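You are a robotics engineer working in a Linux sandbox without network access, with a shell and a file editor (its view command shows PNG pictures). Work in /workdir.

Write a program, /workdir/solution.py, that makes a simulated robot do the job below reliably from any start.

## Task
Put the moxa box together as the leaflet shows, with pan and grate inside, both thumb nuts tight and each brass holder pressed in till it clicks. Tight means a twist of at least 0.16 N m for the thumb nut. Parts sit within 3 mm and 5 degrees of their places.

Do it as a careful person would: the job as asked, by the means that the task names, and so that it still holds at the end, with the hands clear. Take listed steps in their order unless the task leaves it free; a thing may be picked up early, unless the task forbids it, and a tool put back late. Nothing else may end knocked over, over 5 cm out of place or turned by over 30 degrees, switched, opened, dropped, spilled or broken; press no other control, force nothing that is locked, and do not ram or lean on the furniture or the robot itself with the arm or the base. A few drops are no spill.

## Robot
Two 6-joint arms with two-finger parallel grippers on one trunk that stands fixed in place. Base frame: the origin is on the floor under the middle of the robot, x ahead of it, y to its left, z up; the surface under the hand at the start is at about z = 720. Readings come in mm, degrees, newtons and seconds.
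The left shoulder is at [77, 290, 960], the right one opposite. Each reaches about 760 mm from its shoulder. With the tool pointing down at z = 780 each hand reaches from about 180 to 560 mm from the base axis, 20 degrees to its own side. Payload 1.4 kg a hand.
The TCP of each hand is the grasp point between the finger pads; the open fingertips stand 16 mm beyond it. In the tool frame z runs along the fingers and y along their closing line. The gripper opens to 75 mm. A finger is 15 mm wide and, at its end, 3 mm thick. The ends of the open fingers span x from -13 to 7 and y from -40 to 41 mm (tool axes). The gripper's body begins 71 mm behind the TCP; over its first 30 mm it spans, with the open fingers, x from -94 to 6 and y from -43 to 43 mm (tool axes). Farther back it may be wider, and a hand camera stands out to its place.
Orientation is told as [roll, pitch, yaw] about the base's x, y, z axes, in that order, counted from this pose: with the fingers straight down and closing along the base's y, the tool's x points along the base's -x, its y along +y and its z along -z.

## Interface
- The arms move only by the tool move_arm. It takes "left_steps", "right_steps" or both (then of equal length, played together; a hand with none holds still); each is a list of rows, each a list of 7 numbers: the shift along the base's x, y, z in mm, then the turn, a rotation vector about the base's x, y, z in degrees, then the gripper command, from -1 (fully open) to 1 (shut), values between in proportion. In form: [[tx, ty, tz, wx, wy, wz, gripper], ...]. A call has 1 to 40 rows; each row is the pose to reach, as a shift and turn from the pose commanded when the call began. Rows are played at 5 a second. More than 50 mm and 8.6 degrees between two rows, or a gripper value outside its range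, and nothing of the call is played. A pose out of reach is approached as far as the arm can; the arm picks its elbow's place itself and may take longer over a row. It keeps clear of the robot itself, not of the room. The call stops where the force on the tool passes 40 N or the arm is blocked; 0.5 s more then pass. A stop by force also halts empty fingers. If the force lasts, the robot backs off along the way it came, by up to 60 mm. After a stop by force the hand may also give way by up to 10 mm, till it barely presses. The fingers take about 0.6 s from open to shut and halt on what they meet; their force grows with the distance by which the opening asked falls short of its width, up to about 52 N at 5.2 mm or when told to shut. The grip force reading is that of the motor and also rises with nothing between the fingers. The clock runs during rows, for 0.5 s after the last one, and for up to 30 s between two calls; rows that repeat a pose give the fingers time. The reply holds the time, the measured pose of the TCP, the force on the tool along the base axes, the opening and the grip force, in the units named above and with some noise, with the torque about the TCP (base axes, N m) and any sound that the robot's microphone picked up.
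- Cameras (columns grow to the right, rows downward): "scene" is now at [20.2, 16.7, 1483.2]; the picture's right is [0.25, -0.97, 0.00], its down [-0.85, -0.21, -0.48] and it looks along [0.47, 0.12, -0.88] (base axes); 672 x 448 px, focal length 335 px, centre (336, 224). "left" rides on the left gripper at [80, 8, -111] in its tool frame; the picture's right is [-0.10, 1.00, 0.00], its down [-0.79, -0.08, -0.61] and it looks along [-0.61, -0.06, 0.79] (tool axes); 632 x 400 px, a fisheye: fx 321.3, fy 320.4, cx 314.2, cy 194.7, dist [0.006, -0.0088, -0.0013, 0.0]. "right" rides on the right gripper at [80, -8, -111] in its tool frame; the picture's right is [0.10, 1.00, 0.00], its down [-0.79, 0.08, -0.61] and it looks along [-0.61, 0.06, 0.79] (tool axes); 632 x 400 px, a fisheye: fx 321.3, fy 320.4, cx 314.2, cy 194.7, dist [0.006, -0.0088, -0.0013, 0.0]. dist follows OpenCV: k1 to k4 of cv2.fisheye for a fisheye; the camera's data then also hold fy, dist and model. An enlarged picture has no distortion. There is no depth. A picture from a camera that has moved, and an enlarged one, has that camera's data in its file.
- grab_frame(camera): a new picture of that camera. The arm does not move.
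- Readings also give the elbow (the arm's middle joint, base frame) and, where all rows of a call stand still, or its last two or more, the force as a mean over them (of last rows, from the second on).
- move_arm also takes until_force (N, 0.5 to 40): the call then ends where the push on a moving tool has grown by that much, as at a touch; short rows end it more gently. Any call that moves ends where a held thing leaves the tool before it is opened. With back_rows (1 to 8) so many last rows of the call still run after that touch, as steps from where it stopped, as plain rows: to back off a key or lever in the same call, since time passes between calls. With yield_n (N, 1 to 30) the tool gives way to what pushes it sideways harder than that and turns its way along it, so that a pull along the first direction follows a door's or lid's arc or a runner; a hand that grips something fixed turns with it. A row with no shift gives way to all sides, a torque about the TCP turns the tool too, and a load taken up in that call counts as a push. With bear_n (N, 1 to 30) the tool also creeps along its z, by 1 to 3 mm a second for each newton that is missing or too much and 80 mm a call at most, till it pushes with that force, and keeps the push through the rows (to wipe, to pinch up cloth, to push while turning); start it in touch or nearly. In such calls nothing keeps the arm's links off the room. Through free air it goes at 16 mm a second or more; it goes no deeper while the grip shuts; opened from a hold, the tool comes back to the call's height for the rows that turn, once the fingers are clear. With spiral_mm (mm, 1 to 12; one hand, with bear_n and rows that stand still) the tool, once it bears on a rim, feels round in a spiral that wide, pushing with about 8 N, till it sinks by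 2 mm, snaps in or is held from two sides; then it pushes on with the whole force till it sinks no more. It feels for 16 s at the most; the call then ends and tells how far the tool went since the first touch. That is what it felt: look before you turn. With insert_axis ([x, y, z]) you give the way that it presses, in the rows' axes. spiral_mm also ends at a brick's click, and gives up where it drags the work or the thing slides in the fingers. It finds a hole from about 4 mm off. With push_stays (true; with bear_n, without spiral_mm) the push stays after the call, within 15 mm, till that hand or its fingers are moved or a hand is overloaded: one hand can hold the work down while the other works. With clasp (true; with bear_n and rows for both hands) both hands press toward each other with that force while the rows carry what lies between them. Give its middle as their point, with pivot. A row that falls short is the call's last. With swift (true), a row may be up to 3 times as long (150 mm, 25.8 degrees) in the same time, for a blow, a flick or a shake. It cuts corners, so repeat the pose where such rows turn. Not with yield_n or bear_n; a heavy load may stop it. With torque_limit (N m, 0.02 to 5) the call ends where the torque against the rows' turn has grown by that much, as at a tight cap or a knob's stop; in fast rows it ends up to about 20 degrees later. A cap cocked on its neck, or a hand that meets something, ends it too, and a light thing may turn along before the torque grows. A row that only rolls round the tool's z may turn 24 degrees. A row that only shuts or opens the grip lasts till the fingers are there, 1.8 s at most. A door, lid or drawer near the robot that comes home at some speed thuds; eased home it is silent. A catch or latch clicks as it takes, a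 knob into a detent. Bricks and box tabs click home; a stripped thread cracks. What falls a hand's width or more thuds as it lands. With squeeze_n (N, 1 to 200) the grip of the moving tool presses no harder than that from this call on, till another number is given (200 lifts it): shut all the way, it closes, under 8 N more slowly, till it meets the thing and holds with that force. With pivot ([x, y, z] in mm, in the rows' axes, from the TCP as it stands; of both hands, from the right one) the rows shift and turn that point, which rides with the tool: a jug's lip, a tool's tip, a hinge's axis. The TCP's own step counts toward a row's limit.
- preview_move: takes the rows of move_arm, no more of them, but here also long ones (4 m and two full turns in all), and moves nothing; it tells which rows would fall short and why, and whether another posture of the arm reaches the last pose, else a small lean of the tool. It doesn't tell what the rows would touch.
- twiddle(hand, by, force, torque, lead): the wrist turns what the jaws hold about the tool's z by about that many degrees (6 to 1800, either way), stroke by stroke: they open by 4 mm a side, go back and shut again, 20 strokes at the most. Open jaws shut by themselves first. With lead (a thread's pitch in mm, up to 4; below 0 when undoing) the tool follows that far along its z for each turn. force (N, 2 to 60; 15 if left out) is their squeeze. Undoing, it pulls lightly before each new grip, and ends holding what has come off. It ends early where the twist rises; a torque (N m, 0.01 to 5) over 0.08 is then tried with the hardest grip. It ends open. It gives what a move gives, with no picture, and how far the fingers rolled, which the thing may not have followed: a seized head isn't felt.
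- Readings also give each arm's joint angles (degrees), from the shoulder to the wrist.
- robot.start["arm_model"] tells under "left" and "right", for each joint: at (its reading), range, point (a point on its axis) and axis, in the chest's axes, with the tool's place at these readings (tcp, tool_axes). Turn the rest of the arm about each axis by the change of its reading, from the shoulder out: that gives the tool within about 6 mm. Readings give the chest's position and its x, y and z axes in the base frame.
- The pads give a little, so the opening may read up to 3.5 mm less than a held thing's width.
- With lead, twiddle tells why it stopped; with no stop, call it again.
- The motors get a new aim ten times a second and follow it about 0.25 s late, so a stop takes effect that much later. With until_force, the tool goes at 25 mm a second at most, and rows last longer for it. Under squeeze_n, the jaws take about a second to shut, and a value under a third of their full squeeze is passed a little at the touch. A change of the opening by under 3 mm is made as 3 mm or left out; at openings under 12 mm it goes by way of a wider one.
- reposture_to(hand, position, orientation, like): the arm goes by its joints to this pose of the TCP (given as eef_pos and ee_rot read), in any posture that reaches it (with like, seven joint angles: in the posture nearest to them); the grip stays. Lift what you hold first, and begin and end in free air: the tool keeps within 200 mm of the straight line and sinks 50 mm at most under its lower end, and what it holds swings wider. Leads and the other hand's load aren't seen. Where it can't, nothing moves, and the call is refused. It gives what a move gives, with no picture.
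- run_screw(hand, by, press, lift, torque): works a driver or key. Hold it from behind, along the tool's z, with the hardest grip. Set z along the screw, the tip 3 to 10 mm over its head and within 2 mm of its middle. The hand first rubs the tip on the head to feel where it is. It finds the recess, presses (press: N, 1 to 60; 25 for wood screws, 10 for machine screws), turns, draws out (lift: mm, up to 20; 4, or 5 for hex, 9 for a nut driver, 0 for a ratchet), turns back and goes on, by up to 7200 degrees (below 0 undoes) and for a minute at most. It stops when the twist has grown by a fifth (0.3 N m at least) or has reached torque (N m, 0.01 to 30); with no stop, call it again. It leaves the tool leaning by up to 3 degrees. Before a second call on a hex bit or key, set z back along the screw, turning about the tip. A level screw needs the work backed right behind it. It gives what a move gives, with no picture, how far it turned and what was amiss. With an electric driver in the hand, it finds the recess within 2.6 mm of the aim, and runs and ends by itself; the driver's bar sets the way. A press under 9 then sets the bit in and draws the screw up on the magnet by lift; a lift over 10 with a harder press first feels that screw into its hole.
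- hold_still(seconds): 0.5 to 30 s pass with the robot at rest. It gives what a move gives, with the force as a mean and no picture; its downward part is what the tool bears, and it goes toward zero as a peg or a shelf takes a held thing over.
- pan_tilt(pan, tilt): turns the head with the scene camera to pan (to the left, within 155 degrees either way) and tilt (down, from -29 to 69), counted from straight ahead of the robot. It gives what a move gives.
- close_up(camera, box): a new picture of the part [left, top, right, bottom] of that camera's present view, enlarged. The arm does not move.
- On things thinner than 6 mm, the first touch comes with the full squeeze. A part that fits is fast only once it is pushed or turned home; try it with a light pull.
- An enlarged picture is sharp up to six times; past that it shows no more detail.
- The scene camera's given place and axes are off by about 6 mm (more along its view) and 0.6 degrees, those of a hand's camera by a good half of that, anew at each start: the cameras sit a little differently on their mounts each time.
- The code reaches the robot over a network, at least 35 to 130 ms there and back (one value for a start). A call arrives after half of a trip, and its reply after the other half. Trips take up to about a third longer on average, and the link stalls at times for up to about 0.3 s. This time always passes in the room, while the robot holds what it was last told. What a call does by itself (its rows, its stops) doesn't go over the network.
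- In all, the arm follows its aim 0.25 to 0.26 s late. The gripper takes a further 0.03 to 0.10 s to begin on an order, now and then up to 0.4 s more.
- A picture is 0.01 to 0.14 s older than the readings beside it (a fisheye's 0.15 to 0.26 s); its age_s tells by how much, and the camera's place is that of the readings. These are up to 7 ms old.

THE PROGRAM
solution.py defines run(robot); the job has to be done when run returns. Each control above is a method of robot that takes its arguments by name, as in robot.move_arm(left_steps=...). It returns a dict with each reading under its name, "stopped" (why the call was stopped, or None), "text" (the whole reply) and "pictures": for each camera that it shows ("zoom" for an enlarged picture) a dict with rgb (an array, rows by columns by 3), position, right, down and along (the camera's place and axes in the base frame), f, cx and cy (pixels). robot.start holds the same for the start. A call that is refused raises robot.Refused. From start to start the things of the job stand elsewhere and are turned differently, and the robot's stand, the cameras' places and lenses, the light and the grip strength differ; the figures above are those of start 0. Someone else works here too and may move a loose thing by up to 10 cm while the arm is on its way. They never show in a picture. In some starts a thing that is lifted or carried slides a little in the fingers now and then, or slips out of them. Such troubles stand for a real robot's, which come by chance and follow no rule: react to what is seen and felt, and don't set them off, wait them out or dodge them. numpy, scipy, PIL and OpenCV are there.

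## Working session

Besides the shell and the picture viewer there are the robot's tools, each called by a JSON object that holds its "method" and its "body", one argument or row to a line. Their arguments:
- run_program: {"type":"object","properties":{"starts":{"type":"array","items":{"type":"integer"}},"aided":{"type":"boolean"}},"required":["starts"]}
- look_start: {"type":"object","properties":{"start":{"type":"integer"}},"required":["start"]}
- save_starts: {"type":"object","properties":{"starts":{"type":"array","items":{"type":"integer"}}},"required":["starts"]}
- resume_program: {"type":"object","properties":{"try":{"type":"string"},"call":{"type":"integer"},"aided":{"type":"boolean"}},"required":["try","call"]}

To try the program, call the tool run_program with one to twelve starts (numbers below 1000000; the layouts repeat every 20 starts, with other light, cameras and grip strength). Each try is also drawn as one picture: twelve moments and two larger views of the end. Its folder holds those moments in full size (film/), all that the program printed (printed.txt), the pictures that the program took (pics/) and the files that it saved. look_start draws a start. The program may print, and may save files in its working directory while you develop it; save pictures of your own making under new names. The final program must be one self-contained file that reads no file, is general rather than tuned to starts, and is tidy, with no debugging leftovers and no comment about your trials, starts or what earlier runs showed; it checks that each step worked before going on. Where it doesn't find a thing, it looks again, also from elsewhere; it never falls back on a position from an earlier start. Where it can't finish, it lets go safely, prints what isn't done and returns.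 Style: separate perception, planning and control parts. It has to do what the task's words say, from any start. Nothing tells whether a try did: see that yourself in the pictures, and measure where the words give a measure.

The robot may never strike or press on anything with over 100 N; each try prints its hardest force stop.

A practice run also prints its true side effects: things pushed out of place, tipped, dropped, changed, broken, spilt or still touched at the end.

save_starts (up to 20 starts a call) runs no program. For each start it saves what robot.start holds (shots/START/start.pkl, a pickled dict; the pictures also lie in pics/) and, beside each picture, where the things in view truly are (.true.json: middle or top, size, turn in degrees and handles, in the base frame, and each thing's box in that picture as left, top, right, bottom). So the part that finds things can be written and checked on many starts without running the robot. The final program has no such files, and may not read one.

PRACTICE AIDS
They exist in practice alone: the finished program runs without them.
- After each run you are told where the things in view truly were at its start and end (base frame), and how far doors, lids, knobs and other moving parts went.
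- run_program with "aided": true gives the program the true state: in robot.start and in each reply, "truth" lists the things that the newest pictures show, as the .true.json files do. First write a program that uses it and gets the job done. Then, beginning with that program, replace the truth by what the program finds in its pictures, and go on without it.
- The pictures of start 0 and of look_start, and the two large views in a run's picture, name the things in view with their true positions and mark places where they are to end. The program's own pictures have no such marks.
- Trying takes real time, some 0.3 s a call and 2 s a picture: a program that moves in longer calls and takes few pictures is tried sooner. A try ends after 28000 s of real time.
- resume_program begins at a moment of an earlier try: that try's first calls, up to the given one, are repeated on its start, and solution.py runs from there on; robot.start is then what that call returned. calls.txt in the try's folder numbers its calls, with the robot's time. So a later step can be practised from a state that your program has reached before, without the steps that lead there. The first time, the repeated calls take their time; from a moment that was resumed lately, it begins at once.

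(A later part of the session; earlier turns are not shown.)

```bash
cd /workdir && cat src/60_control.py src/65_skills.py
```

```text
# ======================================================================================
# Control: one arm
# ======================================================================================

class Mishap(Exception):
    """A step didn't work; the job looks again and goes on from what it then finds."""


class Arm:
    """Moves an arm to true poses, allowing for its soft, sticky joints."""
    FRICTION = rad([0.1, 0.3, 0.13, 0.2, 0.15, 0.1])        # how far each joint stays behind its command
    EASE = (1, 0.8, 0.6, 0.45, 0.33, 0.24, 0.16, 0.1, 0.05, 0.02, 0)

    def __init__(self, robot, side):
        self.robot, self.side, self.linkage = robot, side, Linkage(side)
        self.read(robot.start)
        self.commanded, self.opening = self.joints, self.width
        self.adrift = False         # a stop leaves the robot's command unknown by some millimetres
        self.lag = np.zeros(6)      # the command less the reading, at the end of a descent
        self.sounds = ""
        self.grip = self.held = None        # how it holds a part, and that part in the tool's axes
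        self.model = Calibration(self.linkage,
                                 inv(self.linkage.tool(self.joints)) @ View(robot.start["pictures"][side]).given)
        self.camera = HandCamera(robot, self)

    def read(self, reply):
        R = Rotation.from_euler("xyz", reply[self.side + "_ee_rot"], degrees=True).as_matrix() @ DOWN
        self.joints = self.linkage.solve(pose(R, reply[self.side + "_eef_pos"]))
        self.width, self.reply = reply[self.side + "_width"], reply

    def twist(self, about):
        """The torque with which the tool turns something clockwise about an upright axis, in N m."""
        force, torque = self.reply[self.side + "_contact_force"], self.reply[self.side + "_wrist_torque"]
        return torque[2] + np.cross(self.tool[:3, 3] - about, force)[2] / 1000

    @property
    def tool(self):
        return self.model.tool(self.joints)

    @property
    def load(self):
        """The held part, where it now is."""
        return self.held and self.held.at(self.tool @ self.held.pose)

    def play(self, path, opening=None, **options):
        """Commands rows of joints. Returns why the robot stopped them, or None."""
        self.opening = self.opening if opening is None else min(opening, OPEN)
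        for first in range(0, len(path), 40):
            origin, chunk = self.linkage.tool(self.commanded), path[first:first + 40]
            steps = [step_between(origin, self.linkage.tool(q), origin[:3, 3]) for q in chunk]
            rows = [[*map(float, np.r_[step[:3], deg(step[3:]), 1 - 2 * self.opening / OPEN])] for step in steps]
            self.read(self.robot.move_arm(**{self.side + "_steps": rows}, **options))
            stopped = self.reply["stopped"] or ("out of reach" if "out of reach" in self.reply["text"] else None)
            self.commanded = self.joints if stopped else chunk[-1]
            self.sounds += str(self.reply.get("heard") or "")
            if stopped:
                self.adrift = True
                return stopped
        return None

    def run(self, path, opening=None, **options):
        """Plays rows that nothing should stop."""
        stopped = self.play(path, opening, **options)
        if stopped:
            raise Mishap(f"the {self.side} arm was stopped: {stopped}")

    def resume(self):
        """After a stop, and in free air: gives the robot a command that is known again."""
        if self.adrift:
            T = self.linkage.tool(self.commanded)
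            angles = Rotation.from_matrix(T[:3, :3] @ DOWN).as_euler("xyz", degrees=True)
            try:
                self.read(self.robot.reposture_to(hand=self.side, position=T[:3, 3].tolist(),
                                                  orientation=angles.tolist(),
                                                  like=self.reply[self.side + "_joint angles"]))
                self.adrift = False
            except self.robot.Refused:
                self.commanded = self.joints

    def through(self, corners, speed=1.0):
        """Rows from the present command through these joints."""
        corners = [self.commanded, *corners]
        return [q for a, b in zip(corners, corners[1:]) if norm(b - a) > 1e-4 for q in ramp(self, a, b, speed)]

    def command(self, T):
        """The command that brings the tool down to a true pose."""
        q = self.model.joints(T)
        if q is None:
            raise Mishap(f"a pose is out of the {self.side} arm's reach")
        if self.held:
            q = self.pushing(q, apply(T, self.held.middle), np.r_[WEIGHTS[self.held.shape] * UP, 0, 0, 0])
        return q + self.lag

    def travel(self, T, bodies, opening=None):
        """Goes to a pose by a clear path, and comes to rest."""
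        width = max(self.width, opening or 0)
        path = self.through(route(self, self.command(T) - self.lag, width, bodies))
        self.run([*path, *[path[-1] if path else self.commanded] * 2], opening)

    def rise(self, by):
        """Goes straight up from where the tool is, slowly at first."""
        start, height = self.joints, self.tool[2, 3]
        kept = (self.commanded - start) * [1, 0, 0, 0, 1, 1]
        steps = [step for step in (0, 3, 7, 12, 18, 26, 36, 48, 63, 80, 100) if step < by - 2]
        path = [lifted(self, start, height + step) + kept for step in (*steps, by, by)]
        self.run(self.through(path[:1])[:-1] + path)

    def settle(self, T, point, bodies, tolerance=0.6, tries=3):
        """Eases down on a pose from just above it, till a point that rides with the tool is true."""
        lead = run_up(self, self.command(T) - self.lag, bodies)
        self.lag = -np.sign(lead) * self.FRICTION
        for _ in range(tries):
            goal = self.command(T)
            self.run(self.through([goal + lead], 0.5) + [goal + share * lead for share in self.EASE])
            error = step_between(self.tool, T, point)
            if max(norm(error[:2]), abs(error[2]) / 2, 60 * norm(error[3:])) < tolerance:
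                break
            miss = self.model.joints(T) - self.joints
            self.lag = np.clip(self.lag + miss - 0.5 * miss.clip(-rad(0.4), rad(0.4)), -rad(3), rad(3))
        return error

    def descend(self, T, depth, step=3.0):
        """Rows that go straight down from a pose."""
        count = int(np.ceil(depth / step))
        return [self.command(shifted(T, -UP * depth * (k + 1) / count)) for k in range(count)]

    def pushing(self, q, point, wrench):
        """The command that makes the tool push and twist (N, N mm) at a point, where it is held at q."""
        return q + self.linkage.jacobian(q, point).T @ wrench / self.linkage.STIFFNESS

    def shut(self, squeeze):
        self.run([self.commanded] * (3 if squeeze > 100 else 6), 0.0, squeeze_n=squeeze)

    def open(self, opening):
        self.held = self.grip = None
        self.run([self.commanded] * 3, opening)

    def close_on(self, shape, grip, hold):
        """Notes a part that lay at hold (tool axes) before the pads took it into their middle."""
        axis = hold[:3, 2]
        on_pads = hold[:3, 3] + axis * (((0, 0, 9) - hold[:3, 3]) @ axis)
        hold = shifted(turned(hold, rot_between(axis, unit(axis * [1, 0, 1])), on_pads), -on_pads * [0, 1, 0])
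        self.grip, self.held = replace(grip, hold=hold), Body(shape, hold)
        self.check_grip()

    def hold(self, part):
        """Notes where the held part was seen."""
        self.held = part.at(inv(self.tool) @ part.pose)
        self.grip = replace(self.grip, hold=self.held.pose)

    def check_grip(self):
        if not -4.5 < self.width - self.grip.handle.width < 2.5:
            raise Mishap(f"the {self.held.shape.name} isn't in the fingers as it should be")


# ======================================================================================
# Control: taking, setting down and seating parts
# ======================================================================================

def look(scene, arm):
    """Takes a picture with a hand's camera, and learns from it where the hand is."""
    whole = arm.camera.frame()
    arm.camera.learn_pose([whole], scene, arm.load)
    return whole


def close_in(scene, arm, T, clear):
    """Brings the open fingers down on either side of a part, from some height over a pose."""
    above = shifted(T, UP * clear)
    arm.settle(above, above[:3, 3], scene.bodies(), 1.0)
    arm.run([*arm.descend(above, clear, 4), arm.command(T)])
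    miss = arm.tool[:3, 3] - T[:3, 3]
    if norm(miss[:2]) > 4 or miss[2] > 5:
        raise Mishap(f"the {arm.side} fingers met something on their way down")
    if abs(miss[2]) > 1.5:
        arm.run([arm.command(shifted(T, -UP * miss[2]))] * 2)


def hover(scene, way):
    """Goes to where the hand's camera sees a part and the open fingers are over it; returns the picture."""
    way.arm.travel(shifted(way.pick.tool, UP * (tips_clear(way.pick.tool, way.part) + 28)), scene.bodies(), way.pick.width)
    return look(scene, way.arm)


def take(scene, way):
    """Picks a loose part up as planned, after a close look at it. Returns the tool's pose at the pick."""
    arm, grip = way.arm, way.grip
    part = find_again(scene, arm.camera, hover(scene, way), way.part)
    del scene.loose[way.part]
    if not part:
        scene.phantoms.append(way.part)
        raise Mishap(f"the {way.part.shape.name} isn't where it was")
    scene.loose[part] = CONFIRMED
    T = grip.tool(part, grip.spin_of(part, way.pick.tool))
    change = step_between(way.pick.tool, T, T[:3, 3])
    if norm(change[:3]) > 12 or norm(change[3:]) > rad(15) or hand_gaps(T, way.pick.width, scene.bodies()).min() < 0:
        raise Mishap(f"the {part.shape.name} lies otherwise than it seemed")
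    close_in(scene, arm, T, tips_clear(T, part))
    hold = inv(arm.tool) @ part.pose
    del scene.loose[part]
    arm.shut(grip.handle.squeeze)
    arm.close_on(part.shape, grip, hold)
    return T


def measure_held(scene, arm, *with_it):
    """Looks how the part sits in the hand; returns the views, which show the other bodies too."""
    whole = look(scene, arm)
    part = see_held(scene, arm.camera, [whole], 4)
    if part:
        arm.hold(part)
    views = close_views(arm.camera, whole, arm.load, *with_it)
    part = see_held(scene, arm.camera, views, 2)
    if not part:
        raise Mishap(f"the {arm.held.shape.name} doesn't show in the hand")
    arm.hold(part)
    return views


def aim(scene, arm, seat, near):
    """The tool's pose at which the held part is in its seat."""
    goal = scene.goal(seat)
    if arm.grip.handle.flipped:
        goal = goal.at(goal.pose @ end_over_end(goal.shape))
    spin = arm.grip.spin_of(goal, near)
    return arm.grip.tool(goal, spin if goal.shape.round else np.pi * round(spin / np.pi))


FEELS = [(0, 0), (1.5, 0), (-1.5, 0), (0, 1.5), (0, -1.5), (3, 0), (-3, 0), (1.5, 1.5), (-1.5, -1.5), (1.5, -1.5),
         (-1.5, 1.5)]


def enter(scene, arm, seat, near):
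    """Brings the held part down into the mouth of its seat; returns the tool's pose with the part home."""
    arm.travel(shifted(aim(scene, arm, seat, near), UP * seat.hover), scene.bodies())
    arm.check_grip()
    for k, offset in enumerate(FEELS):
        if k % 3 == 0:
            if k:
                arm.rise(15)
            measure_held(scene, arm, scene.goal(seat))
        home = aim(scene, arm, seat, near)
        home = shifted(home, rot_z(heading(home[:3, 2])) @ [*offset, 0])
        above = shifted(home, UP * (seat.depth + 4))
        arm.settle(above, apply(above, arm.held.pose[:3, 3]), scene.bodies())
        if lower(arm, shifted(home, UP * seat.proud)) < 2.5:
            arm.check_grip()
            return home
        arm.rise(above[2, 3] + 6 - arm.tool[2, 3])
        arm.check_grip()
    raise Mishap(f"the {seat.shape.name} doesn't go in")


def lower(arm, T):
    """Goes straight down to a pose, in short stages, till the held part rests; returns how far short it stays."""
    aimed_at = arm.tool[2, 3] - T[2, 3]
    while aimed_at > -6:
        stage = min(13, aimed_at + 6)
        arm.run(arm.descend(shifted(T, UP * aimed_at), stage, 2.2))
        aimed_at -= stage
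        if arm.tool[2, 3] - T[2, 3] > aimed_at + 9:
            break
    return arm.tool[2, 3] - T[2, 3]


def let_go(arm, width, rise):
    """Eases the arm, opens the fingers a little from a width and goes straight up."""
    arm.run(arm.through([arm.joints]))
    arm.open(width + 2 * RELEASE_GAP)
    arm.rise(rise)


def set_down(scene, arm, T):
    """Leaves the held part on what is under it, with the tool about at a pose."""
    arm.travel(shifted(T, UP * (55 if arm.held.shape is STICK else 30)), scene.bodies())
    above = shifted(T, UP * 8)
    arm.settle(above, above[:3, 3], scene.bodies(), 2.0, 2)
    lower(arm, T)
    let_go(arm, arm.grip.handle.width, max(tips_clear(arm.tool, arm.load), 15) + 25)


def stage(scene, way):
    """Sets the held part down on the board, from where it is easier to take."""
    arm, planned = way.arm, way.part.at(way.drop.tool @ way.grip.hold)
    arm.travel(shifted(way.drop.tool, UP * 30), scene.bodies())
    arm.check_grip()
    measure_held(scene, arm)
    lowest = apply(way.drop.tool, arm.held.skin)[:, 2].min()
    set_down(scene, arm, shifted(way.drop.tool, UP * (planned.skin[:, 2].min() - lowest)))


# ======================================================================================
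# Control: pressing a holder in, and tightening a nut
# ======================================================================================

PRESSES = (21, 26, 30)
LIGHT_SQUEEZE = 17              # the pads then slip on a nut before its thread comes to harm
SEATED_TWIST, LEAST_TWIST, FIRM_TWIST = 0.13, 0.24, 0.30        # N m


def press(arm, point):
    """Presses the holder in the fingers straight down, harder each time; returns whether it clicked."""
    rest = arm.joints
    for force in PRESSES:
        if "snap" not in arm.sounds and "click" not in arm.sounds:
            hard = arm.pushing(rest, point, np.r_[-force * UP, 0, 0, 0])
            arm.run([*arm.through([hard], 0.6), hard, hard, *ramp(arm, hard, rest, 0.8)])
    return "snap" in arm.sounds or "click" in arm.sounds


def round_nut(way, angles, push=0.0):
    """Rows that turn the hand clockwise about a nut's axis, by these angles from where a stroke begins."""
    arm, about = way.arm, way.part.middle
    return [arm.pushing(arm.command(turned(way.pick.tool, rot_z(-angle), about)), about, np.r_[-push * UP, 0, 0, 0])
            for angle in angles]


def twist_firmly(way, sweep):
    """Twists a nut in small steps with the full grip. Returns whether it is tight, and how far the hand turned."""
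    most = 0.0
    way.arm.shut(200)
    for angle in np.arange(rad(3), min(sweep, rad(45)), rad(3)):
        way.arm.run(round_nut(way, [angle] * 4))
        most = max(most, way.arm.twist(way.part.middle))
        if most > FIRM_TWIST or angle > rad(14) and most < 0.09:
            break
    return most > LEAST_TWIST, angle


def tighten(way, sweep):
    """Runs a nut down its stud, stroke by stroke, and tightens it; the open fingers are round it."""
    arm, so_far, seated = way.arm, 0.0, False
    while so_far < rad(3300):
        tight, angle = twist_firmly(way, sweep) if seated or so_far > rad(2300) else (False, 0.0)
        if tight:
            return
        arm.shut(LIGHT_SQUEEZE)
        if not -4.5 < arm.width - way.grip.handle.width < 2.5:
            raise Mishap("the thumb nut isn't between the fingers")
        stroke = np.linspace(angle, sweep, 2 + int((sweep - angle) / rad(7.5)))
        seated = arm.play(round_nut(way, stroke, 2.0), torque_limit=SEATED_TWIST)
        if seated and "torque" not in seated:
            raise Mishap(f"the {arm.side} arm was stopped: {seated}")
        angle = wrap(way.grip.spin_of(way.part, way.pick.tool) - way.grip.spin_of(way.part, arm.tool))
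        so_far += max(angle, rad(40))
        back = round_nut(way, np.linspace(angle, 0, 2 + int(abs(angle) / rad(7.5))))
        arm.run([*arm.through(back[:1]), back[0], *back, back[-1]], way.pick.width)
    raise Mishap("the thumb nut doesn't come tight")
```

```bash
cd /workdir && cat src/70_job.py dev/harness.py
```

```text
# ======================================================================================
# The job
# ======================================================================================

TRIES = 12                      # for each seat; a part that has to be turned over takes a few


class Job:
    """Fills the seats in the leaflet's order; after each step or mishap it looks, and plans anew."""

    def __init__(self, robot):
        self.robot = robot
        self.arms = [Arm(robot, side) for side in ("left", "right")]
        self.head = HeadCamera(robot, self.arms)
        self.scene = None

    def park(self):
        """Takes the hands out of the way."""
        for arm in self.arms:
            T = parking(self.scene.pose[1, 3] if self.scene else 120.0, arm.side)
            if norm(arm.tool[:3, 3] - T[:3, 3]) > 40:
                arm.travel(T, self.scene.bodies() if self.scene else [])
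            arm.resume()

    def find_scene(self):
        """Finds the board with the head's camera."""
        self.park()
        for pan, tilt in ((9, 57), (9, 50), (20, 57), (-2, 57), (9, 64)):
            self.robot.pan_tilt(pan=pan, tilt=tilt)
            board = find_board(self.head.frame())
            if board is not None:
                self.scene = Scene(board)
                self.park()
                self.robot.pan_tilt(pan=float(0.8 * deg(heading(board[:3, 3] - [0, 20, 0]))), tilt=57)
                if self.head.learn_pose(self.scene):
                    return
        self.scene = None
        raise Mishap("the work board doesn't show")

    def get_bearings(self):
        """Finds the things, and where the cameras and hands truly are."""
        self.find_scene()
        survey(self.scene, self.head)
        for arm in self.arms:
            side = arm.linkage.outward
            for y, azimuth, lean, opening in ((130, 40, 30, 45), (40, 10, 15, 23)):
                at = (410, self.scene.pose[1, 3] + side * y - 130 * (side < 0), 930)
                arm.travel(pose(aimed(rad(-side * azimuth), rad(lean)), at), self.scene.bodies(), opening)
                whole = arm.camera.frame()
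                arm.camera.learn_mount(whole)
                arm.camera.learn_pose([arm.camera.placed(whole)], self.scene)
            self.park()

    def look_around(self, shape):
        """Looks for a part with the hands' cameras, also where the head can't see."""
        for arm in self.arms:
            for T in lookouts(self.scene, arm):
                arm.travel(T, self.scene.bodies(), OPEN)
                whole = look(self.scene, arm)
                search(self.scene, arm.camera, whole, [whole])
                if any(part.shape is shape and match > SURE for part, match in self.scene.loose.items()):
                    return self.park()
            self.park()

    def fetch(self, seat):
        """Brings a part to a seat, or a step nearer to it."""
        scene = self.scene
        survey(scene, self.head)
        if not any(part.shape is seat.shape and match > SURE for part, match in scene.loose.items()):
            self.look_around(seat.shape)
        way = next_transfer(scene, self.arms, seat)
        if not way:
            raise Mishap(f"no {seat.shape.name} is found where a hand can take it")
        picked_at = take(scene, way)
        try:
            way.arm.rise(45)
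            way.arm.check_grip()
            self.insert(way) if way.seat else stage(scene, way)
        except Mishap:
            if way.arm.held and way.arm.width > 5:
                way.arm.rise(40)
                set_down(scene, way.arm, picked_at)
            raise

    def insert(self, way):
        """Sets the held part into its seat, lets go and looks that it is there."""
        scene, arm, seat = self.scene, way.arm, way.seat
        arm.sounds = ""
        enter(scene, arm, seat, way.drop.tool)
        seat.part, arm.held = scene.goal(seat), None
        clicked = seat.shape is HOLDER and press(arm, seat.part.middle)
        let_go(arm, way.grip.handle.width, tips_clear(arm.tool, seat.part) + seat.proud + 25)
        if seat in scene.seats:
            self.check(arm, seat, 0 if clicked else seat.proud)
            seat.done = clicked or not seat.proud

    def check(self, arm, seat, proud):
        """Looks at a part in its seat; where it shows to be amiss, it counts as loose again."""
        goal = self.scene.goal(seat)
        seat.part = goal.at(shifted(goal.pose, UP * proud))
        seen = see_seated(self.scene, arm.camera, look(self.scene, arm), seat.part)
        if seen and (norm(seen.middle - seat.part.middle) > 4 or angle_between(seen.axis, goal.axis) > rad(6)):
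            seat.part = None
            self.scene.note(seen, CONFIRMED)
            raise Mishap(f"the {seat.shape.name} doesn't sit right")
        if seen and seat.shape is LID:
            seat.part = goal.at(pose(rot_z(heading(seen.pose[:, 0])), (*seen.pose[:2, 3], goal.pose[2, 3])))

    def finish(self, seat):
        """Tightens a nut, or presses a holder, that is in its seat."""
        scene = self.scene
        way, sweep = to_turn(scene, self.arms, seat) if seat.shape is NUT else (to_finish(scene, self.arms, seat), 0)
        if not way:
            raise Mishap(f"no hand can work on the {seat.shape.name}")
        arm = way.arm
        if any(other is not arm and other.tool[2, 3] < 980 for other in self.arms):
            self.park()
        hover(scene, way)
        close_in(scene, arm, way.pick.tool, tips_clear(way.pick.tool, seat.part))
        if seat.shape is NUT:
            tighten(way, sweep)
        else:
            arm.shut(way.grip.handle.squeeze)
            if not press(arm, seat.part.middle):
                raise Mishap("the brass holder doesn't click")
        let_go(arm, way.grip.handle.width, tips_clear(arm.tool, seat.part) + 25)
        self.check(arm, seat, 0)
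        seat.done = True

    def withdraw(self):
        """After a mishap: lets go, and takes the hands up and away."""
        for arm in self.arms:
            for _ in range(3):
                try:
                    if arm.tool[2, 3] < 980:
                        let_go(arm, arm.width if arm.opening < 1 else arm.opening - 2 * RELEASE_GAP, 55)
                    break
                except Mishap as mishap:
                    print(mishap)
        self.park()

    def fill(self, seat):
        """Works on a seat till it is done, or the tries are used up."""
        amiss = False
        for _ in range(TRIES):
            try:
                if amiss:
                    self.withdraw()
                amiss = False
                self.finish(seat) if seat.part else self.fetch(seat)
                if seat.done or not seat.part:
                    self.park()
            except Mishap as mishap:
                print(mishap)
                amiss = True
            if seat.done and not amiss:
                return True
        return False

    def work(self):
        self.get_bearings()
        all(self.fill(seat) for seat in self.scene.seats)


def run(robot):
    job = Job(robot)
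    try:
        job.work()
        job.withdraw()
    except Mishap as mishap:
        print(mishap)
    left = [seat.shape.name for seat in job.scene.seats if not seat.done] if job.scene else ["everything"]
    print("Not done: " + ", ".join(left) if left else "The moxa box is put together.")
"""dev only: logging, overlays, checkpoints"""
import sys,os,time,pickle,io,traceback; sys.path.insert(0,'/workdir/dev')
import lib
from util import *
class Spy:
    def __init__(s,robot,n0=0):
        s.r=robot;s.n=n0;s.start=robot.start;s.Refused=robot.Refused;s.truth=[];s.t=robot.start.get('time',0);s.log=open('calls.log','w')
    def __getattr__(s,name):
        f=getattr(s.r,name)
        def g(**k):
            r=f(**k);s.n+=1;s.t=r.get('time',s.t)
            if r.get('truth'): s.truth=r['truth']['things'] if isinstance(r['truth'],dict) else r['truth']
            h='left' if 'left_steps' in k else 'right' if 'right_steps' in k else None
            if h:
                txt=[l for l in r['text'].split('\n') if l.strip() and not l.startswith(('left_','right_','time','chest','head pan','left joints','right joints'))]
                print(s.n,f't{s.t:.1f}',h,len(k[h+'_steps']),{a:b for a,b in k.items() if 'steps' not in a},r[h+'_eef_pos'],r[h+'_ee_rot'],'F',r[h+'_contact_force'],'M',r[h+'_wrist_torque'],'w',r[h+'_width'],r[h+'_finger_force'],r['stopped'] or '',*txt,file=s.log,flush=True)
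            else: print(s.n,name,k,file=s.log,flush=True)
            return r
        return g
SPY=None;JOB=None;K=[0]
def say(*a):
    print(f'[{SPY.n} t{SPY.t:.0f}]',*a,flush=True);print('#',*a,file=SPY.log,flush=True)
def true_err(b):
    key=b.shape.name.split()[-1];tr=SPY.truth
    bd=[t for t in tr if t['name'].endswith('board')]
    if bd: JOB.y0=bd[0]['centre'][1]
    c=[t for t in tr if t['name'].split()[-1]==key]
    if not c or not hasattr(JOB,'y0'): return '?'
    W=pose(at=(488,JOB.y0,720))@inv(JOB.scene.pose);p=apply(W,b.middle);t=min(c,key=lambda t:norm(p-t['centre']))
    return f"err{(p-t['centre']).round(1)} tilt {deg(b.tilt):.1f}/{t['tilt']} yaw {deg(heading((W@b.pose)[:3,0]))-90:.1f}/{t['yaw']}"
def true_of(b):
    key=b.shape.name.split()[-1];c=[t for t in SPY.truth if t['name'].split()[-1]==key]
    if not c or not hasattr(JOB,'y0'): return None
    W=JOB.scene.pose@inv(pose(at=(488,JOB.y0,720)));t=min(c,key=lambda t:norm(b.middle-apply(W,t['centre'])));return apply(W,t['centre']),t['tilt']
def keep(tag,views,*rest):
    import copy;os.makedirs('fits',exist_ok=True);vs=[]
    for v in views:
        v=copy.copy(v);v.rgb=cv2.imencode('.png',v.rgb.astype(np.uint8))[1];v.hidden=cv2.imencode('.png',v.hidden)[1];v.tones=None;vs.append(v)
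    P(open(f'fits/{SPY.n:04d}_{K[0]}_{tag}.pkl','wb')).dump((vs,*rest))
def unkeep(f):
    vs,*rest=U(open(f,'rb')).load()
    for v in vs: v.rgb=cv2.imdecode(v.rgb,1).astype(np.float32);v.hidden=cv2.imdecode(v.hidden,0);v.tones=cv2.GaussianBlur(v.rgb@TONES,(0,0),0.7)
    return (vs,*rest)
def snap(view,bodies,others,tag):
    K[0]+=1;os.makedirs('ov',exist_ok=True)
    draw(view,bodies,others,k=1 if not view.fisheye else 2,name=f'ov/{SPY.n:04d}_{K[0]}_{tag}.jpg')
def wrap_(obj,name,after):
    f=getattr(obj,name);f=getattr(f,'orig',f)
    def g(*a,**k):
        r=f(*a,**k);after(r,*a,**k);return r
    g.orig=f;setattr(obj,name,g)
LAST={}
def install():
    def fb(r,views,body,others,*a,**k): LAST.update(fit=r,views=views,body=body,others=others,args=a)
    wrap_(lib,'fit_body',fb)
    def shown(tag):
        def after(r,*a,**k):
            f=LAST['fit'];b=LAST['body'].at(f.pose);d=step_between(LAST['body'].pose,f.pose,b.middle)
            say(tag,b.shape.name,'OK' if r else 'FAIL',f'm{f.match:.2f} n{f.count:.0f} moved',d[:3].round(1),deg(d[3:]).round(1),true_err(b))
            snap(LAST['views'][0],[b],LAST['others'],tag);keep(tag,LAST['views'],LAST['body'],LAST['others'],LAST['args'],true_of(b))
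        return after
    wrap_(lib,'find_again',shown('find'));wrap_(lib,'see_held',shown('held'));wrap_(lib,'see_seated',shown('seated'))
    wrap_(lib.Arm,'settle',lambda r,arm,*a,**k:say('settle',r[:3].round(1),deg(r[3:]).round(1),'lag',deg(arm.lag).round(1)))
    wrap_(lib.HandCamera,'learn_pose',lambda r,cam,views,scene,held=None:(say('pose',r,'rest',cam.model.state[22:25].round(1),deg(cam.model.state[25:]).round(2)),r or snap(views[0],scene.fixtures,scene.bodies(*scene.fixtures),'pose')))
    from u14 import show
    lib.print=lambda *a:say('MISHAP',*a)
    wrap_(lib,'lower',lambda r,arm,T:say('lower short',round(r,1)))
    wrap_(lib,'press',lambda r,arm,p:say('press',r,arm.width))
    wrap_(lib,'twist_firmly',lambda r,way,sw:say('firm',r[0],round(deg(r[1])),round(way.arm.twist(way.part.middle),2)))
    wrap_(lib,'to_turn',lambda r,*a:say('TURN',r[0] and show(r[0]),round(deg(r[1]))))
    wrap_(lib,'survey',lambda r,sc,h:say('survey',len(sc.loose),[f'{b.shape.name[-4:]}{b.middle[:2].round()}t{deg(b.tilt):.0f}:{m:.2f}' for b,m in sc.loose.items() if m<lib.SURE]))
    wrap_(lib.Job,'fill',lambda r,job,seat:(say('FILLED' if r else 'GAVE UP',seat.shape.name),save(str(job.scene.seats.index(seat)))))
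    wrap_(lib,'next_transfer',lambda r,*a:say('PLAN',show(r) if r else None))
NAMES={id(v):k for k,v in vars(lib).items() if isinstance(v,(lib.Shape,))}
class P(pickle.Pickler):
    def persistent_id(s,o): return 'robot' if o is SPY else NAMES.get(id(o))
class U(pickle.Unpickler):
    def persistent_load(s,k): return SPY if k=='robot' else getattr(lib,k)
def save(tag,*extra):
    for a in JOB.arms: a.reply={k:v for k,v in a.reply.items() if k!='pictures'}
    P(open(f'ck_{SPY.n}_{tag}.pkl','wb')).dump((JOB,SPY.n,extra));say('CHECKPOINT',tag)
def whole(robot,ck=None,first=0,last=99):
    job,_=begin(robot,ck)
    try:
        if not ck: job.get_bearings();save('b')
        all(job.fill(s) for s in job.scene.seats[first:last] if not s.done);job.withdraw()
        say('RESULT',[int(s.done) for s in job.scene.seats])
    except Exception: say('CRASH',traceback.format_exc())
    print(' '*1400)
def begin(robot,ck=None):
    global SPY,JOB
    SPY=Spy(robot);install()
    if ck: JOB,SPY.n,extra=U(open('/workdir/runs/'+ck,'rb')).load();return JOB,extra
    JOB=lib.Job(SPY);return JOB,()
```

```bash
cd /workdir && cat runs/023_start1/printed.txt | cut -c1-200
```

```text
[30 t8] survey 13 []
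[33 t20] pose True rest [-0. -0. -0.] [ 0.   -0.02  0.01]
[36 t23] pose True rest [-0.3 -0.1  0.1] [0.17 0.02 0.04]
[40 t30] pose True rest [-0. -0. -0.] [ 0.02 -0.02 -0.01]
[43 t34] pose True rest [-0.1 -0.   0.1] [-0.15  0.03 -0.16]
[44 t38] CHECKPOINT b
[51 t38] survey 13 []
[51 t38] PLAN l pan [378. 341.] t1 g0.2 pick az0 ln19 c0.0+0.7 -> seat az-0 ln20 c0.0+0.4 bend54
[53 t43] pose True rest [-0.2  0.2  0.2] [-0.04  0.04 -0.06]
[54 t43] find pan OK m0.78 n245 moved [-0.5 -0.   0. ] [ 0.  -0.5 -0.1] err[-0.4  1.1 -0.9] tilt 0.7/0 yaw -90.1/-90.0
[55 t47] settle [0.1 0.5 1. ] [ 0.2  0.1 -0.1] lag [ 0.1  0.3  0.1 -0.2 -0.2 -0.1]
[60 t57] pose True rest [-0.2  0.2 -0. ] [ 0.11  0.01 -0.1 ]
[60 t57] held pan OK m0.87 n150 moved [0.6 0.  1.9] [-0.2 -0.4 -0. ] err[ 0.7 -0.3  0.6] tilt 0.3/1 yaw -90.2/-90.0
[60 t57] held pan OK m0.87 n149 moved [-0.  0.  0.] [-0. -0. -0.] err[ 0.7 -0.3  0.6] tilt 0.3/1 yaw -90.2/-90.0
[61 t61] settle [-0.2 -0.4  0.3] [-0.1  0.  -0.2] lag [-0.1  0.3  0.1 -0.2  0.2 -0.1]
[64 t66] lower short 0.8
[68 t71] pose True rest [-0.   0.1 -0.3] [ 0.21  0.07 -0.08]
[68 t71] seated pan OK m0.93 n77 moved [ 1.7 -0.7 -0.5] [-0.2  0.1  0.2] err[ 0.7  0.3 -0.5] tilt 0.2/0 yaw -89.8/-90.0
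[69 t76] FILLED pan
[69 t76] CHECKPOINT 0
[76 t76] survey 12 []
[76 t76] PLAN l grate [384. 501.] t0 g0.3 pick az-0 ln20 c0.0+0.7 -> seat az-0 ln20 c0.0+0.5 bend53
[78 t81] pose True rest [-0.3  0.   0.1] [-0.13 -0.08  0.04]
[78 t81] find grate OK m0.88 n153 moved [ 0.1  0.  -0.2] [-0.  -0.1 -0. ] err[ 0.4  0.9 -1.6] tilt 0.1/0 yaw -90.0/-90.0
[79 t85] settle [ 0.1 -0.2 -0. ] [-0.  -0.   0.2] lag [ 0.1  0.3  0.1 -0.2 -0.2 -0.1]
[84 t96] pose True rest [-0.1 -0.6  0.2] [ 0.07  0.02 -0.21]
[84 t96] held grate OK m0.85 n182 moved [-1.4 -0.1  0.2] [-0.   0.1 -0. ] err[ 0.4  0.6 -0.7] tilt 0.2/0 yaw -90.4/-90.0
[84 t96] held grate OK m0.85 n182 moved [-0. -0.  0.] [0. 0. 0.] err[ 0.4  0.6 -0.7] tilt 0.1/0 yaw -90.4/-90.0
[86 t102] settle [-0.3 -0.1 -0.3] [-0.2  0.1  0.1] lag [ 0.2  0.4  0.  -0.2 -0.2 -0.1]
[90 t109] lower short -0.4
[94 t114] pose True rest [ 0.1  0.3 -0.3] [ 0.08  0.07 -0.07]
[94 t114] seated grate OK m0.77 n92 moved [ 0.9 -0.2 -0.1] [-0.1  0.1 -0.1] err[ 0.9 -0.2 -0. ] tilt 0.2/0 yaw -90.1/-90.0
[95 t119] FILLED grate
[95 t119] CHECKPOINT 1
[102 t119] survey 11 []
[102 t119] PLAN l lid [533. 400.] t0 g0.0 pick az-0 ln25 c0.0+0.3 -> seat az-0 ln25 c0.0+0.5 bend59
[104 t124] pose True rest [-0.2  0.1  0.3] [0.06 0.06 0.12]
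[104 t124] find lid OK m0.89 n278 moved [-0. -0. -0.] [ 0. -0.  0.] err[ 0.5  0.3 -0. ] tilt 0.2/0 yaw -90.0/-90.0
[105 t128] settle [0.1 0.8 0.2] [-0.   0.1 -0. ] lag [ 0.1  0.3  0.1 -0.2 -0.2 -0.1]
[110 t138] pose True rest [-0.5 -0.6  0.2] [ 0.05  0.12 -0.25]
[110 t138] held lid OK m0.84 n384 moved [-0.5 -0.1  0.3] [-0.1 -0.2  0. ] err[-0.3  0.8  0.6] tilt 0.7/1 yaw -90.7/-91.0
[110 t138] held lid OK m0.84 n384 moved [-0. -0.  0.] [-0. -0.  0.] err[-0.3  0.8  0.6] tilt 0.7/1 yaw -90.7/-91.0
[113 t148] settle [-0.5  1.1 -2.1] [0.1 0.1 0.1] lag [ 0.2  0.5 -0.1  0.1 -0.1 -0.1]
[116 t153] lower short -0.2
[120 t158] pose True rest [-0.4  0.2 -0. ] [ 0.07 -0.12 -0.13]
[120 t158] seated lid OK m0.88 n266 moved [ 0.  -0.2  0. ] [-0.  -0.2  0.1] err[-1.  -0.2  0. ] tilt 0.2/0 yaw -89.9/-90.0
[121 t162] FILLED lid
[121 t162] CHECKPOINT 2
[128 t162] survey 10 []
[128 t162] PLAN l mb nut [298. 262.] t2 g0.2 pick az6 ln12 c0.0+0.8 -> board az-30 ln10 c0.2+0.9 bend77
[130 t176] pose True rest [0.1 0.3 0.7] [0.01 0.11 0.11]
[131 t176] find thumb nut OK m0.64 n83 moved [ 0.  -0.  -0.1] [-0.  -1.2 -0. ] err[-1.1  0.5  0.4] tilt 4.0/0 yaw -89.9/-103.0
[134 t186] settle [-0.7  0.8 -0.7] [ 0.1  0.1 -0.2] lag [ 0.1  0.4 -0.2  0.  -0.1 -0.1]
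[139 t195] pose True rest [ 0.7 -0.2  0.7] [0.14 0.14 0.14]
[139 t195] held thumb nut OK m0.88 n26 moved [ 1.8 -1.2 -0.5] [ 2.3  3.9 -0.6] err[ 1.1 -0.7 -0.6] tilt 4.6/4 yaw -126.8/-138.0
[140 t195] held thumb nut OK m0.79 n60 moved [-0.6  0.6  1.3] [ 1.8  3.  -0.1] err[ 0.5 -0.   0.7] tilt 8.1/4 yaw -127.0/-138.0
[142 t200] settle [ 0.7  1.1 -0.4] [0.2 0.2 0.2] lag [ 0.1  0.3  0.1 -0.2 -0.2 -0.1]
[144 t203] lower short -0.8
[156 t213] survey 10 []
[156 t213] PLAN l mb nut [430. 154.] t0 g0.1 pick az-14 ln25 c0.0+0.7 -> seat az-30 ln25 c0.0+0.9 bend47
[158 t220] pose True rest [ 0.4  0.1 -0.3] [ 0.01 -0.1  -0.06]
[159 t220] find thumb nut OK m0.78 n84 moved [-0.  0.  0.] [0. 0. 0.] err[-0.4  0.1  0.2] tilt 0.1/0 yaw -89.8/19.0
[160 t224] settle [ 0.1  0.3 -0.6] [0.2 0.1 0.1] lag [ 0.1  0.3  0.1 -0.2 -0.2 -0.1]
[165 t234] pose True rest [-0.2  0.4 -0.3] [ 0.03 -0.12  0.02]
[165 t234] held thumb nut OK m0.90 n30 moved [ 2.1 -1.5 -1.3] [-0.6 -0.2 -0.9] err[ 1.1 -1.2 -0.7] tilt 0.6/0 yaw -106.8/3.0
[166 t234] held thumb nut OK m0.84 n67 moved [-1.8  1.3  1.5] [ 0.5  0.3 -0.1] err[-0.7  0.   0.7] tilt 0.1/0 yaw -106.9/3.0
[169 t244] settle [-0.2  0.  -1. ] [-0.  -0.   0.2] lag [ 0.3  0.3 -0.2  0.1 -0.3 -0.1]
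[171 t246] lower short 5.4
[175 t258] settle [ 0.7 -0.2  2.1] [-0.3  0.   0. ] lag [ 0.2  0.3 -0.2  0.1 -0.2 -0.1]
[176 t260] lower short 6.1
[180 t271] settle [-0.9 -0.2 -4.2] [0.3 0.  0. ] lag [ 0.1  0.4  0.  -0.2 -0.1 -0.1]
[182 t274] lower short -0.0
[186 t279] pose True rest [-0.7 -0.1 -0.4] [ 0.02 -0.09 -0.  ]
[187 t279] seated thumb nut OK m0.81 n87 moved [-0.9 -0.2  0.6] [-0.3 -0.2  0. ] err[-0.9 -0.2  0.6] tilt 0.4/0 yaw -90.0/2.0
[187 t279] TURN l mb nut [558.  71.] t0 g0.2 pick az37 ln45 c0.3+0.5 -> seat az-90 ln45 c1.0+0.5 bend40 127
[189 t284] pose True rest [ 0.1  0.8 -0.4] [ 0.27  0.01 -0.02]
[190 t288] settle [-0.   0.6  0.5] [-0.2  0.2 -0. ] lag [ 0.1  0.3  0.1 -0.2 -0.2 -0.1]
[203 t325] firm False 15 0.02
[212 t345] firm False 15 0.02
[221 t363] firm False 15 0.05
[233 t396] firm False 15 0.04
[242 t416] firm False 15 0.01
[254 t448] firm False 15 0.03
[263 t469] firm False 15 0.05
[272 t490] firm False 15 0.08
[281 t509] firm False 15 0.05
[314 t613] firm True 33 0.42
[318 t619] pose True rest [ 0.9 -2.2 -1.1] [ 0.33  0.2  -0.03]
[319 t619] seated thumb nut OK m0.85 n92 moved [ 0.7 -1.  -0.1] [ 0.4  0.3 -0. ] err[ 1.7 -1.  -0.1] tilt 0.5/0 yaw -90.0/-10.0
[321 t625] FILLED thumb nut
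[321 t625] CHECKPOINT 3
[328 t625] survey 9 []
[328 t625] PLAN l mb nut [386.  30.] t1 g0.1 pick az-34 ln26 c0.0+0.7 -> seat az-0 ln25 c0.0+0.9 bend67
[330 t632] pose True rest [-0.  -0.   0.5] [ 0.04  0.05 -0.03]
[331 t632] find thumb nut OK m0.79 n83 moved [-0.1  0.1  0.1] [0.1 0.1 0. ] err[-1.  -0.5  0.5] tilt 0.1/0 yaw -89.8/-139.0
[332 t636] settle [-0.1 -0.1  1. ] [ 0.1 -0.  -0. ] lag [ 0.1  0.3  0.1 -0.2 -0.2 -0.1]
[337 t646] pose True rest [ 0.5 -1.7  1. ] [0.08 0.27 0.07]
[337 t646] held thumb nut OK m0.90 n27 moved [ 1.7 -0.1 -0.5] [ 0.1  0.9 -0.3] err[ 1.8 -0.4  0.2] tilt 0.7/0 yaw -56.4/-105.0
[338 t646] held thumb nut OK m0.89 n63 moved [-0.5  0.   0.5] [-0. -1. -0.] err[ 1.3 -0.3  0.8] tilt 0.4/0 yaw -56.4/-105.0
[339 t650] settle [0.2 0.5 1. ] [-0.1  0.1  0.2] lag [ 0.1  0.3  0.1 -0.2 -0.2 -0.1]
[341 t652] lower short 0.2
[345 t657] pose True rest [ 0.8 -1.7  0.8] [0.1  0.36 0.05]
[346 t657] seated thumb nut OK m0.81 n86 moved [ 0.7 -1.   1.5] [ 0.3  0.6 -0. ] err[ 0.6 -1.   1.5] tilt 0.7/0 yaw -90.0/-106.0
[346 t657] TURN l mb nut [558. 229.] t0 g0.1 pick az67 ln20 c1.3+0.6 -> seat az-83 ln20 c1.2+0.6 bend40 150
[348 t662] pose True rest [ 0.7 -0.8  0.6] [0.16 0.22 0.26]
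[350 t669] settle [-0.5  0.7 -1.3] [-0.  0. -0.] lag [ 0.1  0.2 -0.3  0.1 -0.1 -0.1]
[397 t864] firm False 15 -0.02
[419 t934] firm True 27 0.39
[423 t939] pose True rest [ 0.8 -1.4  0.3] [0.18 0.18 0.22]
[424 t939] seated thumb nut OK m0.75 n86 moved [ 0.4 -1.7  1.5] [-0.3  0.6 -0. ] err[ 0.4 -1.7  1.5] tilt 0.6/0 yaw -90.0/-118.0
[426 t945] FILLED thumb nut
[426 t945] CHECKPOINT 4
[433 t945] survey 8 []
[433 t945] PLAN r holder [565.  27.] t0 g0.5 pick az69 ln55 c0.1+0.3 -> seat az45 ln55 c0.0+1.0 bend47
[435 t952] pose True rest [ 0.1 -0.6 -0. ] [0.12 0.21 0.12]
[436 t952] find brass holder OK m0.68 n151 moved [-0. -0.  0.] [-0.  0. -0.] err[ 1.1 -0.6  0.1] tilt 0.1/0 yaw -89.8/-11.0
[438 t960] settle [-0.5  0.5 -1.7] [-0.2  0.1  0.1] lag [ 0.2  0.5 -0.2  0.  -0.3 -0.1]
[443 t969] pose True rest [ 0.3 -1.1  0.2] [0.13 0.13 0.26]
[443 t969] held brass holder OK m0.74 n46 moved [0.9 0.8 0.1] [-0.2  0.2 -0.3] err[ 3.4 -0.9  0. ] tilt 0.8/1 yaw -113.4/-33.0
[444 t969] held brass holder OK m0.79 n120 moved [-0.9 -0.9  0.2] [-0.2 -0.3 -0. ] err[ 2.5 -1.8  0.2] tilt 1.1/1 yaw -113.5/-33.0
[446 t976] settle [ 0.  -0.1 -0.5] [0.1 0.3 0.2] lag [ 0.2  0.7 -0.1  0.2 -0.3 -0.2]
[449 t980] lower short 0.7
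[450 t985] press True 27.7
[454 t990] pose True rest [-0.3 -0.5  0.2] [0.01 0.27 0.38]
[455 t990] seated brass holder OK m0.71 n84 moved [ 0.1 -1.2  0.5] [-0.   0.2 -0. ] err[ 2.2 -2.4  0.5] tilt 0.2/0 yaw -89.9/-22.0
[456 t996] FILLED brass holder
[456 t996] CHECKPOINT 5
[463 t996] survey 7 []
[463 t996] PLAN r holder [ 564. -165.] t0 g0.0 pick az62 ln25 c0.1+0.3 -> board az60 ln25 c0.2+0.5 bend84
[465 t1009] pose True rest [-0.5 -0.3  0.1] [-0.03  0.22  0.08]
[466 t1009] find brass holder OK m0.95 n134 moved [-0.  -0.   0.1] [ 0. -0. -0.] err[ 0.3 -0.3  0.6] tilt 0.2/0 yaw -89.9/-95.0
[469 t1019] settle [-2.  -0.7 -2.1] [-0.1  0.2 -0.1] lag [ 0.2  0.6 -0.4  0.1 -0.1 -0. ]
[474 t1030] pose True rest [-0.6  0.1  0. ] [-0.17 -0.1   0.11]
[474 t1030] held brass holder OK m0.90 n44 moved [-0.2 -0.5  0.7] [0.2 0.  0.1] err[ 0.6 -0.1 -0.7] tilt 0.8/1 yaw -91.9/-97.0
[475 t1030] held brass holder OK m0.94 n118 moved [-0.2 -0.1  0.2] [-0.1  0.1 -0. ] err[ 0.4 -0.2 -0.5] tilt 0.7/1 yaw -91.9/-97.0
[477 t1035] settle [-0.9 -0.1 -3.3] [-0.5  0.4  0.1] lag [ 0.1  0.3  0.1 -0.2 -0.2 -0.1]
[479 t1038] lower short -0.3
[491 t1047] survey 7 []
[491 t1047] PLAN l holder [386.  29.] t0 g0.2 pick az-33 ln25 c0.0+0.2 -> seat az-15 ln25 c0.0+1.0 bend51
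[493 t1056] pose True rest [ 0.1 -0.   0.5] [ 0.04 -0.03  0.07]
[494 t1056] find brass holder OK m0.84 n136 moved [ 0. -0. -0.] [-0.  0. -0.] err[ 0.1 -0.9 -0.1] tilt 0.1/0 yaw -89.9/-96.0
[495 t1060] settle [0.  0.  0.2] [-0.1  0.2  0.2] lag [ 0.1  0.3  0.1 -0.2 -0.2 -0.1]
[500 t1070] pose True rest [ 1.1 -0.5  0.4] [ 0.07  0.41 -0.01]
[500 t1070] held brass holder OK m0.60 n45 moved [ 0.6 -0.3 -0.3] [ 0.5  0.1 -0.4] err[ 2.4 -1.6 -0.6] tilt 0.4/1 yaw -72.3/-80.0
[501 t1070] held brass holder OK m0.81 n119 moved [-0.8  0.3  0.8] [-0.1 -0.4 -0.1] err[ 1.6 -1.3  0.2] tilt 0.5/1 yaw -72.4/-80.0
[504 t1080] settle [-0.2  0.2  0. ] [ 0.1  0.1 -0.2] lag [ 0.3  0.4  0.1 -0.1 -0.3 -0.1]
[507 t1085] lower short 0.1
[508 t1088] press True 28.0
[512 t1093] pose True rest [ 0.9 -1.2  0.3] [ 0.04  0.45 -0.04]
[513 t1093] seated brass holder OK m0.70 n120 moved [0.3 0.6 0.6] [ 0.1  0.3 -0. ] err[ 1.3 -0.5  0.6] tilt 0.4/0 yaw -89.9/-81.0
[514 t1098] FILLED brass holder
[514 t1098] CHECKPOINT 6
[521 t1098] survey 6 []
[521 t1098] PLAN r holder [ 331. -309.] t81 g0.5 pick az-106 ln-16 c0.3+0.2 -> seat az45 ln65 c0.0+1.0 bend61
[523 t1107] pose True rest [ 0.  -0.4 -0.4] [0.09 0.16 0.28]
[524 t1107] find brass holder OK m0.91 n121 moved [ 0.  -0.  -0.2] [ 0. -0. -0.] err[ 0.3  0.2 -1.9] tilt 81.9/81 yaw -200.1/145.0
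[526 t1114] settle [ 0.   0.5 -0.7] [ 0.2 -0.  -0. ] lag [-0.1  0.5  0.1 -0.6  0.3 -0.1]
[531 t1128] pose True rest [-0.8 -0.6  0.3] [0.02 0.16 0.44]
[531 t1128] held brass holder OK m0.77 n45 moved [-0.1 -0.2  0.5] [ 0.8 -0.5  0.2] err[ 1. -1.  1.] tilt 1.9/1 yaw -45.3/-113.0
[532 t1128] held brass holder OK m0.84 n111 moved [-0.7 -0.6 -0. ] [-0.4  0.6 -0. ] err[ 0.3 -1.5  1. ] tilt 1.3/1 yaw -45.3/-113.0
[535 t1138] settle [-1.   0.1 -1.2] [0.3 0.  0.1] lag [ 0.2  0.8 -0.2  0.3 -0.  -0.2]
[537 t1142] lower short 16.1
[540 t1150] settle [-0.3 -0.1 -0.8] [-0.2  0.   0. ] lag [ 0.2  0.7 -0.3  0.5 -0.1 -0.1]
[542 t1154] lower short 15.8
[546 t1166] settle [-0.4 -0.7 -1.9] [ 0.  -0.  -0.2] lag [ 0.2  0.9 -0.5  0.6 -0.2 -0.2]
[549 t1170] lower short 0.8
[550 t1175] press True 27.4
[554 t1180] pose True rest [-1.3 -0.3 -0. ] [0.04 0.11 0.56]
[555 t1180] seated brass holder OK m0.80 n114 moved [-0.3 -0.2  0.6] [ 0.2 -0.2 -0. ] err[ 0.7 -2.4  0.6] tilt 0.2/0 yaw -89.9/-113.0
[556 t1186] FILLED brass holder
[556 t1186] CHECKPOINT 7
[563 t1186] survey 5 []
[563 t1186] PLAN None
[563 t1186] MISHAP no brass holder is found where a hand can take it
[570 t1186] survey 5 []
[570 t1186] PLAN None
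[570 t1186] MISHAP no brass holder is found where a hand can take it
[577 t1186] survey 5 []
[577 t1186] PLAN None
[577 t1186] MISHAP no brass holder is found where a hand can take it
[584 t1186] survey 5 []
[584 t1186] PLAN None
[584 t1186] MISHAP no brass holder is found where a hand can take it
[591 t1186] survey 5 []
[591 t1186] PLAN None
[591 t1186] MISHAP no brass holder is found where a hand can take it
[598 t1186] survey 5 []
[598 t1186] PLAN None
[598 t1186] MISHAP no brass holder is found where a hand can take it
[605 t1186] survey 5 []
[605 t1186] PLAN None
[605 t1186] MISHAP no brass holder is found where a hand can take it
[612 t1186] survey 5 []
[612 t1186] PLAN None
[612 t1186] MISHAP no brass holder is found where a hand can take it
[619 t1186] survey 5 []
[619 t1186] PLAN None
[619 t1186] MISHAP no brass holder is found where a hand can take it
[626 t1186] survey 5 []
[626 t1186] PLAN None
[626 t1186] MISHAP no brass holder is found where a hand can take it
[633 t1186] survey 5 []
[633 t1186] PLAN None
[633 t1186] MISHAP no brass holder is found where a hand can take it
[640 t1186] survey 5 []
[640 t1186] PLAN None
[640 t1186] MISHAP no brass holder is found where a hand can take it
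[640 t1186] GAVE UP brass holder
[640 t1186] CHECKPOINT 8
[640 t1186] RESULT [1, 1, 1, 1, 1, 1, 1, 1, 0, 0, 0, 0, 0]
                                                                                                                                                                                                        
```

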